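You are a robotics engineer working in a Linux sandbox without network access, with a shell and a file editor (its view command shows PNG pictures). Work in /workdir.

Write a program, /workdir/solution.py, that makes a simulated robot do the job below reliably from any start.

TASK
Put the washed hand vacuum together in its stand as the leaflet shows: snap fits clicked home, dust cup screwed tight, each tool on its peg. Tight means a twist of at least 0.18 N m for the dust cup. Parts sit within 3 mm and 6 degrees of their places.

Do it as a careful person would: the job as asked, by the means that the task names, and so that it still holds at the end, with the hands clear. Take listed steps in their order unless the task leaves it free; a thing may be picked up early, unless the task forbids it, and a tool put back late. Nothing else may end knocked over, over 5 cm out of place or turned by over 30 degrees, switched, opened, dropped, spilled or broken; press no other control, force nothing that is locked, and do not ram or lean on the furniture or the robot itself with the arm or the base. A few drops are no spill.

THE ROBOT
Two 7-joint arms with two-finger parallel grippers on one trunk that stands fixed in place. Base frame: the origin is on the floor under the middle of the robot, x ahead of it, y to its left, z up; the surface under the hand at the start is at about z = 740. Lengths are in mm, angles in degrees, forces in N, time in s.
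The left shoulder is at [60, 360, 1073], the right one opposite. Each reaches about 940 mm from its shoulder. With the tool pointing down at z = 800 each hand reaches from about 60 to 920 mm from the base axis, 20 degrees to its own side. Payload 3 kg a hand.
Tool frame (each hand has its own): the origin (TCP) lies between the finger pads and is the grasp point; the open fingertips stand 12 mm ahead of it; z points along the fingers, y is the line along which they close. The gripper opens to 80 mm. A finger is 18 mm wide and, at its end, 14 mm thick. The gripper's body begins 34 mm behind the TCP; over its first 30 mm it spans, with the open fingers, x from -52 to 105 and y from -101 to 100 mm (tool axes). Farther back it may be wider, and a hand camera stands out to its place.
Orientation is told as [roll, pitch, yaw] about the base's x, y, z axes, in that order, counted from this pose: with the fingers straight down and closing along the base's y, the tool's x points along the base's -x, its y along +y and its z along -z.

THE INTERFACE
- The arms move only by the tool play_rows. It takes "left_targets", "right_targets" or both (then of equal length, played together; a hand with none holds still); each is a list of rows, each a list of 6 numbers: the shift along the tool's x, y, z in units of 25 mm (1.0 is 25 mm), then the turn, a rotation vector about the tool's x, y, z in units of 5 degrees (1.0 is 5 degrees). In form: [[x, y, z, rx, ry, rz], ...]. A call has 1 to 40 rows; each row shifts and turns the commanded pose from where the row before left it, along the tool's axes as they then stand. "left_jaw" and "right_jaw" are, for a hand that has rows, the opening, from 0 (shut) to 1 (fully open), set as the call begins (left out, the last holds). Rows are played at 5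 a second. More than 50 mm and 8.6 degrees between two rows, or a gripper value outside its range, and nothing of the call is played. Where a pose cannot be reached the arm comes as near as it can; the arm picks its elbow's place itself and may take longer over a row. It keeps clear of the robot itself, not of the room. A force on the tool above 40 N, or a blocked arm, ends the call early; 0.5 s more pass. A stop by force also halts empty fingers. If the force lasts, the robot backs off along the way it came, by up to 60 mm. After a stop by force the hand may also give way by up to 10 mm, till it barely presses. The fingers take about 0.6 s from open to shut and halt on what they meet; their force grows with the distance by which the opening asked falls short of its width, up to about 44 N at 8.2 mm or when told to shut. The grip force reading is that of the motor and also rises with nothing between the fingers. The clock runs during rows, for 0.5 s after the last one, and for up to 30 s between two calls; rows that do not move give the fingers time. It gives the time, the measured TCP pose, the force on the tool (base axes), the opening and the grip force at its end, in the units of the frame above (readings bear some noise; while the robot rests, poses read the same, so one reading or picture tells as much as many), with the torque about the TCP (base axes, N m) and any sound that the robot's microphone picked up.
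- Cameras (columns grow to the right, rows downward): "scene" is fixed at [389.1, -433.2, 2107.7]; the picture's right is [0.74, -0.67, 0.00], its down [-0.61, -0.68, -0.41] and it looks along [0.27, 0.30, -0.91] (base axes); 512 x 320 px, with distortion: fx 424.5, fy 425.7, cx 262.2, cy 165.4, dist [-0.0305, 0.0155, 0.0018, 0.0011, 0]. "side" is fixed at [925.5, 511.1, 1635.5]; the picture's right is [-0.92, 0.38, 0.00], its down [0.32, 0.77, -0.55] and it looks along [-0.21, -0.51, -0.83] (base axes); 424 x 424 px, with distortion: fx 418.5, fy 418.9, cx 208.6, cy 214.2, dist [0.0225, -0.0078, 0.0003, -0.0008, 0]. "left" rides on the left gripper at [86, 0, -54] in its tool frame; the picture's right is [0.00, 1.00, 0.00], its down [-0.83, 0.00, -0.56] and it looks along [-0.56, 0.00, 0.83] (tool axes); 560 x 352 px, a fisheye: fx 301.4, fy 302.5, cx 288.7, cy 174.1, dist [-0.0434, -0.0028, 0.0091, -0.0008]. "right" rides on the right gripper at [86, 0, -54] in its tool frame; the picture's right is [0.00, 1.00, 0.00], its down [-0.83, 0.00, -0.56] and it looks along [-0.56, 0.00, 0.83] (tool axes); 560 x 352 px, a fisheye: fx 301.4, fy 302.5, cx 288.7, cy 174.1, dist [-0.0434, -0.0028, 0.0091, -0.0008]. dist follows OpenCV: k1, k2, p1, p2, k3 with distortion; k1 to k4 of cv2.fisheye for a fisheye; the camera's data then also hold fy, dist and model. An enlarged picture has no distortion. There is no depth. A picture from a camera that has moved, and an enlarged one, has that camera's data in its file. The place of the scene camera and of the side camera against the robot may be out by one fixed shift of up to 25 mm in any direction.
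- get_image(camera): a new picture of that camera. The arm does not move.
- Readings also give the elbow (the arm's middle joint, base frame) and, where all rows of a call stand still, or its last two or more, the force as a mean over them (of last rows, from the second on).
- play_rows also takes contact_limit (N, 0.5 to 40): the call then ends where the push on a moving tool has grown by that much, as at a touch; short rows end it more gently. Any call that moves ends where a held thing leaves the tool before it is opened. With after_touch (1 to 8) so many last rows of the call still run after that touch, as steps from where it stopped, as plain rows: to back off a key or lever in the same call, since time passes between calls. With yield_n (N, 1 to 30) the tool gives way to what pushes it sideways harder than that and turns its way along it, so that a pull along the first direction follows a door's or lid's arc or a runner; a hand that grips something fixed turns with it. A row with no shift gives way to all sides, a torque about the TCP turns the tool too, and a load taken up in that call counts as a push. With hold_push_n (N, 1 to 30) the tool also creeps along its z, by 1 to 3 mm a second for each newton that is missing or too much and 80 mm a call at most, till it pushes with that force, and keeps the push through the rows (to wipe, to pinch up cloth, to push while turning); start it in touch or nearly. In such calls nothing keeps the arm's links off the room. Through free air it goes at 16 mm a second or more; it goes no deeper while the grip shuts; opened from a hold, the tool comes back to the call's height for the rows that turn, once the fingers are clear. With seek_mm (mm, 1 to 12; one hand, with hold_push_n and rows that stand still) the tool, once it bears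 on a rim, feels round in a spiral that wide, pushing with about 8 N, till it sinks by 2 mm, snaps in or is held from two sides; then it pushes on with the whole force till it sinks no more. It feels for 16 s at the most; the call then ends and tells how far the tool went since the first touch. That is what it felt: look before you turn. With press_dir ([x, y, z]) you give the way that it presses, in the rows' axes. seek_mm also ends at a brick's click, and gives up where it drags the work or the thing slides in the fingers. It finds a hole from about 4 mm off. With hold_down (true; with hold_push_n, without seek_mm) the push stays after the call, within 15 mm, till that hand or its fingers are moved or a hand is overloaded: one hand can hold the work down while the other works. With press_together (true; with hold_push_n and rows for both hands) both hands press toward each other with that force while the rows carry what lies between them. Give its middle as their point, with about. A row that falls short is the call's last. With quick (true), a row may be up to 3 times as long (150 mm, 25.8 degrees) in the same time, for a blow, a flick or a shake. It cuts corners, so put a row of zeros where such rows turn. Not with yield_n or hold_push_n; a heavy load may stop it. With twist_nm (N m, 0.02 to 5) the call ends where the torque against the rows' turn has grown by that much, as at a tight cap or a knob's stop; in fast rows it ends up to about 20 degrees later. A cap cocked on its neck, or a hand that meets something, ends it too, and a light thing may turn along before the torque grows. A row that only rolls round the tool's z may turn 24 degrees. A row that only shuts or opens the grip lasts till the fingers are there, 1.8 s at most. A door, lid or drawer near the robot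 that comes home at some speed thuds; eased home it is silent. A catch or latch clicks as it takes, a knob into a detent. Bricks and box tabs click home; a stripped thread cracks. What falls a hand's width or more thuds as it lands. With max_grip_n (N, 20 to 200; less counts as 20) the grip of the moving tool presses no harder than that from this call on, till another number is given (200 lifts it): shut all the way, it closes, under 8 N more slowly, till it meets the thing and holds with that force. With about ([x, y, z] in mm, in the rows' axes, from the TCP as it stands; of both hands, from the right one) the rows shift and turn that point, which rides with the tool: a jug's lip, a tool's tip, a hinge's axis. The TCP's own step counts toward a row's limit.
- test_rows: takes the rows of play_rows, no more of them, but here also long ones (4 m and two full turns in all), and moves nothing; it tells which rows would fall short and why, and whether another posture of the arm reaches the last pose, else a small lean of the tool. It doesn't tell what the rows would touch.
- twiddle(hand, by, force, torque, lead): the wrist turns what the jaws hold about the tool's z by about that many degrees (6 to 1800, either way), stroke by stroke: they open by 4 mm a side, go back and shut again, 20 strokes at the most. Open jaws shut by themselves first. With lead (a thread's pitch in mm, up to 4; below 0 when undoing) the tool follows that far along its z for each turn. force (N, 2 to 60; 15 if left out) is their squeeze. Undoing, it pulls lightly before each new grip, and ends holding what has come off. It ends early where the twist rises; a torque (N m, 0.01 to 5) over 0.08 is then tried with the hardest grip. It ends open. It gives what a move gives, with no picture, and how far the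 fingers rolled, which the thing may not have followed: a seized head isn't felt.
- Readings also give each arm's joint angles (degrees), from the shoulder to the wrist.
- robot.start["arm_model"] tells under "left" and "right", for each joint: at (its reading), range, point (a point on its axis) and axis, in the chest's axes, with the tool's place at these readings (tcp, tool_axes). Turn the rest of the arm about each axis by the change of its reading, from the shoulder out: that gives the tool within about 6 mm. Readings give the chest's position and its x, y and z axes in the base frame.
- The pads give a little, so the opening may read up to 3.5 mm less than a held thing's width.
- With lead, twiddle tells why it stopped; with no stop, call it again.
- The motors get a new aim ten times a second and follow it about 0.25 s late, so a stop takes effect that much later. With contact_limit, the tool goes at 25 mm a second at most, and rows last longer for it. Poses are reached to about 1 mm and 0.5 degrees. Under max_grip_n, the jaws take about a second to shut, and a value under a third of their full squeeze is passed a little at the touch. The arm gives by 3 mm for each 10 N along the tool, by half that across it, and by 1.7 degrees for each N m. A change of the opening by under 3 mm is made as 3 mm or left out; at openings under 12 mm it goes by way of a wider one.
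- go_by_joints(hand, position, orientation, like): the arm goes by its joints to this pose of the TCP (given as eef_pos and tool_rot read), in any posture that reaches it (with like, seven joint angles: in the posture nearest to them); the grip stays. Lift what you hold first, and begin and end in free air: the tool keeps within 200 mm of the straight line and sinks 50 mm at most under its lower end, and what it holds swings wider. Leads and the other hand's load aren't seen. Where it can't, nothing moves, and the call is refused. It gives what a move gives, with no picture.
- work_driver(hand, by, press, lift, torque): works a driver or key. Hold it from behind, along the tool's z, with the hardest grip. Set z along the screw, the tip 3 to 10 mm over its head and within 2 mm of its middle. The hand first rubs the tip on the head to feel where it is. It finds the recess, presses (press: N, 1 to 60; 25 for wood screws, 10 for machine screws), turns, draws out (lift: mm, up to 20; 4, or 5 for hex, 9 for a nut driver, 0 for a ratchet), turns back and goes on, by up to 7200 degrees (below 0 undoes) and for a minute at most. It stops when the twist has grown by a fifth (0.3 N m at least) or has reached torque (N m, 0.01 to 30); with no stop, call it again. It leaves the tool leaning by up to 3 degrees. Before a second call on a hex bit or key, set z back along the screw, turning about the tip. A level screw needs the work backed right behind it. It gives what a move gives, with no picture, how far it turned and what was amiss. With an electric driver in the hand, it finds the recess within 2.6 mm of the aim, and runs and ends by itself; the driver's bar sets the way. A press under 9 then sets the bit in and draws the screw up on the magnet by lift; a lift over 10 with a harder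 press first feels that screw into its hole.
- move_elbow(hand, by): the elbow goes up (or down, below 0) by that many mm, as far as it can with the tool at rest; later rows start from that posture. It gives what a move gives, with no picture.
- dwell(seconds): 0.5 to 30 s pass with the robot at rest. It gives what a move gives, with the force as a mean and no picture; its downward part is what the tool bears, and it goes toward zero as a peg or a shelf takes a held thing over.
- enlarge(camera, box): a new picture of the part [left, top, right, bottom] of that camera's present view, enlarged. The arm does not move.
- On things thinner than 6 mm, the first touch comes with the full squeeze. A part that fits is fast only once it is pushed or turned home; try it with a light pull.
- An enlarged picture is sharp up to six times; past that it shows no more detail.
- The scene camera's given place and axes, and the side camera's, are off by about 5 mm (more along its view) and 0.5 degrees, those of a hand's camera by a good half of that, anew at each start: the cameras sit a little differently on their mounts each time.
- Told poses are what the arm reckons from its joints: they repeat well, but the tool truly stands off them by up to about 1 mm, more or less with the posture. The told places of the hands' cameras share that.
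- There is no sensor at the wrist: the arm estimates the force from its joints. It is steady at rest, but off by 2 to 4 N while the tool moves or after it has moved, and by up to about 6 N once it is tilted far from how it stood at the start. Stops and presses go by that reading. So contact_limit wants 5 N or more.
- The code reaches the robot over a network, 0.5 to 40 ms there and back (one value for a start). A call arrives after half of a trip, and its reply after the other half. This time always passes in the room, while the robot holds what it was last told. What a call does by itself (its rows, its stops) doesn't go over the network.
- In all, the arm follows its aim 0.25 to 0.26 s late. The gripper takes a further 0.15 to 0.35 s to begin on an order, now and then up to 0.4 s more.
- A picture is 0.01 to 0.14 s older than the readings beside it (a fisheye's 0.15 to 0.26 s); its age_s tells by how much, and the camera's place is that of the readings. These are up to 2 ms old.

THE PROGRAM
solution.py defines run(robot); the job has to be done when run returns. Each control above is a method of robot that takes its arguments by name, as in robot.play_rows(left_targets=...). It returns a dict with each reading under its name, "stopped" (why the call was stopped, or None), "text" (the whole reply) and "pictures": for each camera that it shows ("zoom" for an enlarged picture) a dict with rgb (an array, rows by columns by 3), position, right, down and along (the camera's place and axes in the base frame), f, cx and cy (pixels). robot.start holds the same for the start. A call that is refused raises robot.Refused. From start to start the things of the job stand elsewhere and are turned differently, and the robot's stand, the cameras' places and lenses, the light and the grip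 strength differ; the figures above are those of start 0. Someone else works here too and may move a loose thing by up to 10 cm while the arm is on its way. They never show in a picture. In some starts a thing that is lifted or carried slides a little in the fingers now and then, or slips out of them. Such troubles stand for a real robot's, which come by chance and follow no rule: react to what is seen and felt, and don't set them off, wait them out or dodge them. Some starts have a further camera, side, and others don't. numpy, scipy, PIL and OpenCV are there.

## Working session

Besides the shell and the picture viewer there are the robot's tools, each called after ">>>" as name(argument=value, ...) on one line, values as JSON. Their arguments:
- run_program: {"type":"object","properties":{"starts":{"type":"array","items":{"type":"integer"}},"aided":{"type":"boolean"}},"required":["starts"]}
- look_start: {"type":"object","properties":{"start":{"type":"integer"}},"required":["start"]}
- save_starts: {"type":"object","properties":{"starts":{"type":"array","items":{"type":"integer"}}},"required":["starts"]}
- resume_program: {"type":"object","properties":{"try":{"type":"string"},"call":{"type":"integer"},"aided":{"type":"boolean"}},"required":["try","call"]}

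Start 0 reads:
clock: 0.0
left_eef_pos: [578.6, 282.6, 1015.5]
left_tool_rot: [0.0, 0.0, 0.0]
left_wrist_force: [0.0, 0.0, 0.0]
left_torque: [0.0, 0.0, 0.0]
left_gripper_width: 80.1
left_grip_force: 0.1
left_joint angles: [6.4, -0.3, 2.1, 127.5, 0.0, 52.8, 8.5]
left_elbow: [140.1, 347.8, 1389.1]
right_eef_pos: [613.5, -224.0, 992.2]
right_tool_rot: [0.0, 0.1, 0.1]
right_wrist_force: [0.0, 0.0, 0.0]
right_torque: [0.0, 0.0, 0.0]
right_gripper_width: 80.1
right_grip_force: 0.1
right_joint angles: [9.4, 8.8, 4.5, 119.5, -0.8, 51.7, 14.3]
right_elbow: [187.0, -332.0, 1373.1]
chest position: [-0.1, 0.2, 1073.1]
chest axes: [[1.0, 0.0004, 0.0], [-0.0004, 1.0, 0.0], [0.0, 0.0, 1.0]]
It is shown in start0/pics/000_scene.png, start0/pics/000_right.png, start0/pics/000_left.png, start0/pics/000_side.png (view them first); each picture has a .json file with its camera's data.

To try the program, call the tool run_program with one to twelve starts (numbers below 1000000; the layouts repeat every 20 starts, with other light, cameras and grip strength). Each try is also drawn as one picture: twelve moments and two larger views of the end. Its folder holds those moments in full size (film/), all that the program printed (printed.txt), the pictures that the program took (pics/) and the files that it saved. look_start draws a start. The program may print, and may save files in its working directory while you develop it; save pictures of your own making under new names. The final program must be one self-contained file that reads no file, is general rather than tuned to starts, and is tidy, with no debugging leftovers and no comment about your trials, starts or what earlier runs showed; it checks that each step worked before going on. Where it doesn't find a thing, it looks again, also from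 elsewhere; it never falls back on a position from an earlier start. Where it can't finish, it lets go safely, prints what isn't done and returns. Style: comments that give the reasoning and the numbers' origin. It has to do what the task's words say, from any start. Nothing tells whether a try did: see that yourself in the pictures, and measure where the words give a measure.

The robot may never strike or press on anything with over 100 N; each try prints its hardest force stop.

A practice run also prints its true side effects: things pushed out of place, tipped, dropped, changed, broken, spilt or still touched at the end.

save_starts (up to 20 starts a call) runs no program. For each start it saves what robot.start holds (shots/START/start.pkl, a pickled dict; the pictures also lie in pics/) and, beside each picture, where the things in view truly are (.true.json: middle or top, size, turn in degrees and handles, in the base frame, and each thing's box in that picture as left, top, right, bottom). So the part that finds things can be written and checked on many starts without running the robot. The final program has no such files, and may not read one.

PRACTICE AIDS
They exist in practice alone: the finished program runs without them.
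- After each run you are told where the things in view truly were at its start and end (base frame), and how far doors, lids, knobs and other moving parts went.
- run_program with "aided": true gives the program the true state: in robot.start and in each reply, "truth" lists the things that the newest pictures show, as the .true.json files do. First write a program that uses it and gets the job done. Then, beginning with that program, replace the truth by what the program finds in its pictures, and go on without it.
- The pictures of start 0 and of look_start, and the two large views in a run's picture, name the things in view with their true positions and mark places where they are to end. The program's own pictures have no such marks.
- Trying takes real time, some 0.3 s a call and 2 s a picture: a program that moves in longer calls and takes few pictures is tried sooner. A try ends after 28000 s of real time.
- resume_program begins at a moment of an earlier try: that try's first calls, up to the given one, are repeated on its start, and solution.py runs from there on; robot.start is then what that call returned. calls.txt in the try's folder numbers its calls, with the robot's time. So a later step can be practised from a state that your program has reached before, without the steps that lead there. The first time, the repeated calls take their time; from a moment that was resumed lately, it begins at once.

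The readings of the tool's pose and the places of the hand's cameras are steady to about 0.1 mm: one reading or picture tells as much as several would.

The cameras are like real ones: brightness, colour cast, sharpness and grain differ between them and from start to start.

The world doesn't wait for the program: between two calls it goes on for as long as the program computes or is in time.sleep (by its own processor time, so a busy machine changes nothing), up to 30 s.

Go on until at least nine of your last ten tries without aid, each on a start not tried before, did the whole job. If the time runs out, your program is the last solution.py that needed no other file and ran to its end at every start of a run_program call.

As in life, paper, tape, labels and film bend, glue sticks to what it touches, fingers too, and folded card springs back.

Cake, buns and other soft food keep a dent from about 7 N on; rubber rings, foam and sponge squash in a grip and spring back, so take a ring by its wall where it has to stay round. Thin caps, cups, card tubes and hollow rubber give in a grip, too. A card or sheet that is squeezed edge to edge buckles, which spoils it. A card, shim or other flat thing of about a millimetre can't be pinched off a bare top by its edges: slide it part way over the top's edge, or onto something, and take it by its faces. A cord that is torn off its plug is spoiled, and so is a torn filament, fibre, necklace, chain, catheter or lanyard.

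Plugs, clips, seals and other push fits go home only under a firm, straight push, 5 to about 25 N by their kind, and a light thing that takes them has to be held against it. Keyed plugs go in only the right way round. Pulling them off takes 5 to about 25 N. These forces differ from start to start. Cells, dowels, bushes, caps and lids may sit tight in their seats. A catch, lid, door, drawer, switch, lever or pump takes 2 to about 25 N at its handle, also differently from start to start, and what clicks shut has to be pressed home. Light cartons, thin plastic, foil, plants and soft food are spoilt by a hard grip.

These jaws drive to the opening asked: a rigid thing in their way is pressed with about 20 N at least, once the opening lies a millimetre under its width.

```bash
cd /workdir; ls -laR . | head -60; nproc; free -g; python3 -c "import numpy, scipy, cv2, PIL; print(numpy.__version__, scipy.__version__, cv2.__version__, PIL.__version__)"; python3 --version
```

```text
.:
total 16
drwxr-xr-x  4 agent agent 4096 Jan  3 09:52 .
drwxr-xr-x 22 root  root  4096 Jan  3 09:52 ..
drwxr-xr-x  2 agent agent 4096 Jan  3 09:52 pics
drwxr-xr-x  3 agent agent 4096 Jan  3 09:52 start0

./pics:
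total 8
drwxr-xr-x 2 agent agent 4096 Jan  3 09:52 .
drwxr-xr-x 4 agent agent 4096 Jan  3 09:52 ..

./start0:
total 12
drwxr-xr-x 3 agent agent 4096 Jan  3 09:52 .
drwxr-xr-x 4 agent agent 4096 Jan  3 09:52 ..
drwxr-xr-x 2 agent agent 4096 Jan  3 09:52 pics

./start0/pics:
total 1124
drwxr-xr-x 2 agent agent   4096 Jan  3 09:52 .
drwxr-xr-x 3 agent agent   4096 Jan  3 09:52 ..
-rw-r--r-- 1 agent agent    268 Jan  1  1970 000_left.json
-rw-r--r-- 1 agent agent 287757 Jan  1  1970 000_left.png
-rw-r--r-- 1 agent agent    271 Jan  1  1970 000_right.json
-rw-r--r-- 1 agent agent 279377 Jan  1  1970 000_right.png
-rw-r--r-- 1 agent agent    275 Jan  1  1970 000_scene.json
-rw-r--r-- 1 agent agent 267147 Jan  1  1970 000_scene.png
-rw-r--r-- 1 agent agent    274 Jan  1  1970 000_side.json
-rw-r--r-- 1 agent agent 282305 Jan  1  1970 000_side.png
2
               total        used        free      shared  buff/cache   available
Mem:               3           0           3           0           0           3
Swap:              0           0           0
2.3.5 1.16.1 4.12.0 12.3.0
Python 3.13.15
```

View /workdir/start0/pics/000_scene.png

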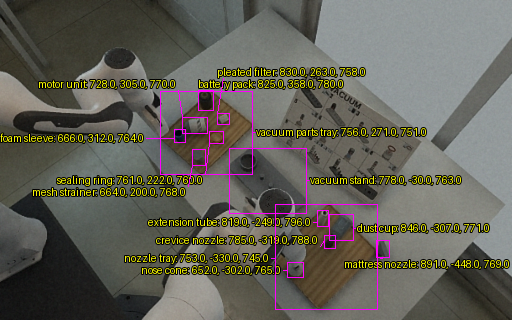

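View /workdir/start0/pics/000_right.png

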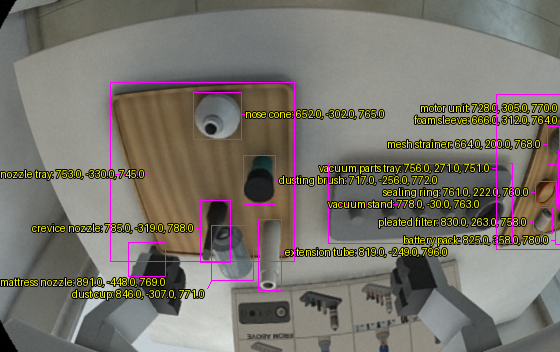

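View /workdir/start0/pics/000_left.png

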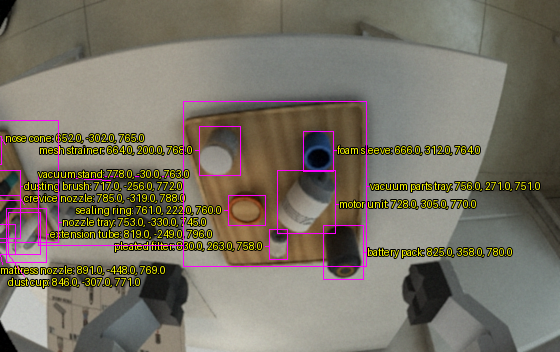

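View /workdir/start0/pics/000_side.png

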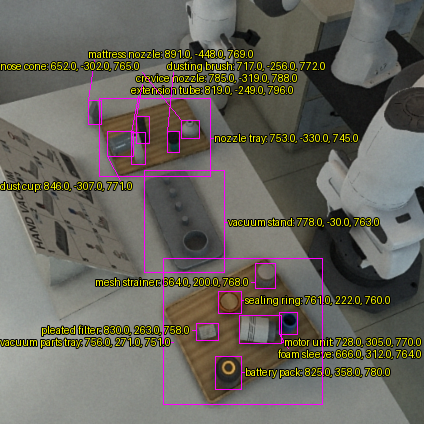

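>>> save_starts(starts=[0,1,2,3,4,5,6,7,8,9,10,11,12,13,14,15,16,17,18,19])

```text
shots/0: start.pkl, pics/000_scene.true.json, pics/000_right.true.json, pics/000_left.true.json, pics/000_side.true.json
shots/1: start.pkl, pics/000_scene.true.json, pics/000_right.true.json, pics/000_left.true.json, pics/000_side.true.json
shots/2: start.pkl, pics/000_scene.true.json, pics/000_right.true.json, pics/000_left.true.json, pics/000_side.true.json
shots/3: start.pkl, pics/000_scene.true.json, pics/000_right.true.json, pics/000_left.true.json, pics/000_side.true.json
shots/4: start.pkl, pics/000_scene.true.json, pics/000_right.true.json, pics/000_left.true.json, pics/000_side.true.json
shots/5: start.pkl, pics/000_scene.true.json, pics/000_right.true.json, pics/000_left.true.json, pics/000_side.true.json
shots/6: start.pkl, pics/000_scene.true.json, pics/000_right.true.json, pics/000_left.true.json, pics/000_side.true.json
shots/7: start.pkl, pics/000_scene.true.json, pics/000_right.true.json, pics/000_left.true.json, pics/000_side.true.json
shots/8: start.pkl, pics/000_scene.true.json, pics/000_right.true.json, pics/000_left.true.json, pics/000_side.true.json
shots/9: start.pkl, pics/000_scene.true.json, pics/000_right.true.json, pics/000_left.true.json, pics/000_side.true.json
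shots/10: start.pkl, pics/000_scene.true.json, pics/000_right.true.json, pics/000_left.true.json, pics/000_side.true.json
shots/11: start.pkl, pics/000_scene.true.json, pics/000_right.true.json, pics/000_left.true.json, pics/000_side.true.json
shots/12: start.pkl, pics/000_scene.true.json, pics/000_right.true.json, pics/000_left.true.json, pics/000_side.true.json
shots/13: start.pkl, pics/000_scene.true.json, pics/000_right.true.json, pics/000_left.true.json, pics/000_side.true.json
shots/14: start.pkl, pics/000_scene.true.json, pics/000_right.true.json, pics/000_left.true.json, pics/000_side.true.json
shots/15: start.pkl, pics/000_scene.true.json, pics/000_right.true.json, pics/000_left.true.json, pics/000_side.true.json
shots/16: start.pkl, pics/000_scene.true.json, pics/000_right.true.json, pics/000_left.true.json, pics/000_side.true.json
shots/17: start.pkl, pics/000_scene.true.json, pics/000_right.true.json, pics/000_left.true.json, pics/000_side.true.json
shots/18: start.pkl, pics/000_scene.true.json, pics/000_right.true.json, pics/000_left.true.json, pics/000_side.true.json
shots/19: start.pkl, pics/000_scene.true.json, pics/000_right.true.json, pics/000_left.true.json, pics/000_side.true.json
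```

```bash
cd /workdir; cat start0/pics/*.json
```

```text
{"position": [493.0, 282.6, 1068.1], "right": [-0.0016, 1.0, 0.0025], "down": [0.8276, -0.0, 0.5615], "along": [0.5615, 0.003, -0.8276], "f": 301.4, "cx": 288.7, "cy": 174.1, "fy": 302.5, "dist": [-0.0434, -0.0028, 0.0091, -0.0008], "model": "fisheye", "age_s": 0.209}{"position": [527.5, -224.3, 1047.9], "right": [-0.0019, 1.0, 0.0029], "down": [0.828, -0.0001, 0.5607], "along": [0.5607, 0.0035, -0.828], "f": 301.4, "cx": 288.7, "cy": 174.1, "fy": 302.5, "dist": [-0.0434, -0.0028, 0.0091, -0.0008], "model": "fisheye", "age_s": 0.181}{"position": [389.1, -433.2, 2107.7], "right": [0.7422, -0.6702, 0.0], "down": [-0.6114, -0.6771, -0.4095], "along": [0.2744, 0.3039, -0.9123], "f": 424.5, "cx": 262.2, "cy": 165.4, "fy": 425.7, "dist": [-0.0305, 0.0155, 0.0018, 0.0011, 0], "model": "radial", "age_s": 0.026}{"position": [925.5, 511.1, 1635.5], "right": [-0.9245, 0.3813, 0.0], "down": [0.3179, 0.7709, -0.552], "along": [-0.2104, -0.5103, -0.8339], "f": 418.5, "cx": 208.6, "cy": 214.2, "fy": 418.9, "dist": [0.0225, -0.0078, 0.0003, -0.0008, 0], "model": "radial", "age_s": 0.028}
```

```bash
cd /workdir; ls shots/0 shots/0/pics; cat shots/0/pics/000_scene.true.json; echo; python3 -c "
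import pickle
s=pickle.load(open('shots/0/start.pkl','rb'))
for k,v in s.items():
    if k=='pictures':
        for c,p in v.items(): print(c,{a:(b.shape if a=='rgb' else b) for a,b in p.items()})
    else: print(k,':',v)
"
```

```text
shots/0:
pics
start.pkl

shots/0/pics:
000_left.json
000_left.png
000_left.true.json
000_right.json
000_right.png
000_right.true.json
000_scene.json
000_scene.png
000_scene.true.json
000_side.json
000_side.png
000_side.true.json
{"time_s": 0.0, "things": [{"name": "battery pack", "centre": [825.0, 358.0, 780.0], "size": [49.0, 49.0, 68.0], "yaw": 67.0, "tilt": 0, "foot_top_z": [746.0, 814.0], "box": [198, 90, 213, 110]}, {"name": "sealing ring", "centre": [761.0, 222.0, 760.0], "size": [49.0, 49.0, 5.0], "yaw": -84.0, "tilt": 0, "foot_top_z": [758.0, 763.0], "box": [209, 131, 223, 143]}, {"name": "foam sleeve", "centre": [666.0, 312.0, 764.0], "size": [33.0, 33.0, 36.0], "yaw": -84.0, "tilt": 0, "foot_top_z": [746.0, 782.0], "box": [174, 129, 185, 142]}, {"name": "mesh strainer", "centre": [664.0, 200.0, 768.0], "size": [39.0, 39.0, 45.0], "yaw": -160.0, "tilt": 0, "foot_top_z": [746.0, 791.0], "box": [192, 149, 205, 165]}, {"name": "extension tube", "centre": [819.0, -249.0, 796.0], "size": [25.0, 25.0, 100.0], "yaw": -167.0, "tilt": 0, "foot_top_z": [746.0, 846.0], "box": [317, 210, 328, 226]}, {"name": "crevice nozzle", "centre": [785.0, -319.0, 788.0], "size": [25.0, 25.0, 85.0], "yaw": -13.0, "tilt": 0, "foot_top_z": [746.0, 831.0], "box": [324, 235, 335, 248]}, {"name": "dusting brush", "centre": [717.0, -256.0, 772.0], "size": [33.0, 33.0, 52.0], "yaw": 91.0, "tilt": 0, "foot_top_z": [746.0, 798.0]}, {"name": "mattress nozzle", "centre": [891.0, -448.0, 769.0], "size": [25.0, 55.0, 58.0], "yaw": -29.0, "tilt": 0, "foot_top_z": [740.0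, 798.0], "box": [376, 240, 389, 257]}, {"name": "motor unit", "centre": [728.0, 305.0, 770.0], "size": [49.0, 49.0, 82.0], "yaw": 150.0, "tilt": 90, "foot_top_z": [746.0, 795.0], "box": [182, 117, 207, 133]}, {"name": "pleated filter", "centre": [830.0, 263.0, 758.0], "size": [25.0, 25.0, 40.0], "yaw": -5.0, "tilt": 90, "foot_top_z": [746.0, 771.0], "box": [217, 113, 229, 124]}, {"name": "dust cup", "centre": [846.0, -307.0, 771.0], "size": [49.0, 49.0, 72.0], "yaw": 98.0, "tilt": 90, "foot_top_z": [742.0, 799.0], "box": [329, 214, 353, 240]}, {"name": "nose cone", "centre": [652.0, -302.0, 765.0], "size": [49.0, 49.0, 38.0], "yaw": -91.0, "tilt": 0, "foot_top_z": [746.0, 784.0], "box": [287, 262, 303, 277]}, {"name": "nozzle tray", "centre": [753.0, -330.0, 745.0], "size": [220.0, 270.0, 10.0], "yaw": -90.0, "tilt": 0, "foot_top_z": [740.0, 750.0], "box": [275, 204, 377, 309]}, {"name": "vacuum parts tray", "centre": [756.0, 271.0, 751.0], "size": [220.0, 270.0, 22.0], "yaw": -84.0, "tilt": 0, "foot_top_z": [740.0, 762.0], "box": [160, 91, 252, 174]}, {"name": "vacuum stand", "centre": [778.0, -30.0, 763.0], "size": [280.0, 120.0, 46.0], "yaw": -90.0, "tilt": 0, "foot_top_z": [740.0, 786.0], "box": [229, 148, 306, 213]}]}
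stopped : None
text : clock: 0.0
left_eef_pos: [578.6, 282.6, 1015.5]
left_tool_rot: [0.0, 0.0, 0.0]
left_wrist_force: [0.0, 0.0, 0.0]
left_torque: [0.0, 0.0, 0.0]
left_gripper_width: 80.1
left_grip_force: 0.1
left_joint angles: [6.4, -0.3, 2.1, 127.5, 0.0, 52.8, 8.5]
left_elbow: [140.1, 347.8, 1389.1]
right_eef_pos: [613.5, -224.0, 992.2]
right_tool_rot: [0.0, 0.1, 0.1]
right_wrist_force: [0.0, 0.0, 0.0]
right_torque: [0.0, 0.0, 0.0]
right_gripper_width: 80.1
right_grip_force: 0.1
right_joint angles: [9.4, 8.8, 4.5, 119.5, -0.8, 51.7, 14.3]
right_elbow: [187.0, -332.0, 1373.1]
chest position: [-0.1, 0.2, 1073.1]
chest axes: [[1.0, 0.0004, 0.0], [-0.0004, 1.0, 0.0], [0.0, 0.0, 1.0]]
clock : 0.0
left_eef_pos : [578.6, 282.6, 1015.5]
left_tool_rot : [0.0, 0.0, 0.0]
left_wrist_force : [0.0, 0.0, 0.0]
left_torque : [0.0, 0.0, 0.0]
left_gripper_width : 80.1
left_grip_force : 0.1
left_joint angles : [6.4, -0.3, 2.1, 127.5, 0.0, 52.8, 8.5]
left_elbow : [140.1, 347.8, 1389.1]
right_eef_pos : [613.5, -224.0, 992.2]
right_tool_rot : [0.0, 0.1, 0.1]
right_wrist_force : [0.0, 0.0, 0.0]
right_torque : [0.0, 0.0, 0.0]
right_gripper_width : 80.1
right_grip_force : 0.1
right_joint angles : [9.4, 8.8, 4.5, 119.5, -0.8, 51.7, 14.3]
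right_elbow : [187.0, -332.0, 1373.1]
chest position : [-0.1, 0.2, 1073.1]
chest axes : [[1.0, 0.0004, 0.0], [-0.0004, 1.0, 0.0], [0.0, 0.0, 1.0]]
scene {'position': array([ 389.1, -433.2, 2107.7]), 'right': array([ 0.7422, -0.6702,  0.    ]), 'down': array([-0.6114, -0.6771, -0.4095]), 'along': array([ 0.2744,  0.3039, -0.9123]), 'f': 424.5, 'cx': 262.2, 'cy': 165.4, 'fy': 425.7, 'dist': array([-0.0305,  0.0155,  0.0018,  0.0011,  0.    ]), 'model': 'radial', 'age_s': 0.026, 'rgb': (320, 512, 3)}
right {'position': array([ 527.5, -224.3, 1047.9]), 'right': array([-0.0019,  1.    ,  0.0029]), 'down': array([ 8.280e-01, -1.000e-04,  5.607e-01]), 'along': array([ 0.5607,  0.0035, -0.828 ]), 'f': 301.4, 'cx': 288.7, 'cy': 174.1, 'fy': 302.5, 'dist': array([-0.0434, -0.0028,  0.0091, -0.0008]), 'model': 'fisheye', 'age_s': 0.181, 'rgb': (352, 560, 3)}
left {'position': array([ 493. ,  282.6, 1068.1]), 'right': array([-0.0016,  1.    ,  0.0025]), 'down': array([ 0.8276, -0.    ,  0.5615]), 'along': array([ 0.5615,  0.003 , -0.8276]), 'f': 301.4, 'cx': 288.7, 'cy': 174.1, 'fy': 302.5, 'dist': array([-0.0434, -0.0028,  0.0091, -0.0008]), 'model': 'fisheye', 'age_s': 0.209, 'rgb': (352, 560, 3)}
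side {'position': array([ 925.5,  511.1, 1635.5]), 'right': array([-0.9245,  0.3813,  0.    ]), 'down': array([ 0.3179,  0.7709, -0.552 ]), 'along': array([-0.2104, -0.5103, -0.8339]), 'f': 418.5, 'cx': 208.6, 'cy': 214.2, 'fy': 418.9, 'dist': array([ 0.0225, -0.0078,  0.0003, -0.0008,  0.    ]), 'model': 'radial', 'age_s': 0.028, 'rgb': (424, 424, 3)}
arm_model : {'left': {'at': [6.38, -0.29, 2.14, 127.55, 0.01, 52.77, 8.52], 'range': [[-164.0, 164.0], [-99.0, 99.0], [-164.0, 164.0], [6.0, 174.0], [-164.0, 164.0], [-33.0, 179.0], [-209.0, 119.0]], 'point': [[60.0, 360.0, 0.0], [60.0, 360.0, 0.0], [58.4, 360.2, 316.0], [140.0, 348.0, 316.4], [491.7, 295.3, 149.6], [491.7, 295.3, 149.6], [578.6, 282.3, 42.6]], 'axis': [[0.0, 0.0, -1.0], [0.1111, 0.9938, 0.0], [0.005, -0.0006, -1.0], [0.1481, 0.989, 0.0002], [-0.7872, 0.1178, 0.6054], [0.148, 0.989, 0.0001], [0.0004, -0.0001, 1.0]], 'slides': [False, False, False, False, False, False, False], 'tcp': [578.6, 282.3, -57.4], 'tool_axes': [[-1.0, -0.0001, 0.0004], [-0.0001, 1.0, 0.0001], [-0.0004, 0.0001, -1.0]]}, 'right': {'at': [9.37, 8.83, 4.54, 119.53, -0.83, 51.74, 14.33], 'range': [[-164.0, 164.0], [-99.0, 99.0], [-164.0, 164.0], [6.0, 174.0], [-164.0, 164.0], [-33.0, 179.0], [-209.0, 119.0]], 'point': [[60.0, -360.0, 0.0], [60.0, -360.0, 0.0], [107.8, -352.1, 312.3], [187.0, -332.4, 299.6], [528.6, -246.0, 126.2], [528.6, -246.0, 126.2], [613.7, -224.2, 19.1]], 'axis': [[0.0, 0.0, 1.0], [-0.1627, 0.9867, 0.0], [0.1514, 0.025, 0.9882], [-0.2394, 0.9709, 0.0121], [0.7598, 0.1951, -0.6202], [-0.2481, 0.9687, 0.0008], [-0.0014, 0.0004, -1.0]], 'slides': [False, False, False, False, False, False, False], 'tcp': [613.6, -224.1, -80.9], 'tool_axes': [[-1.0, -0.0006, 0.0014], [-0.0006, 1.0, 0.0004], [-0.0014, 0.0004, -1.0]]}}
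```

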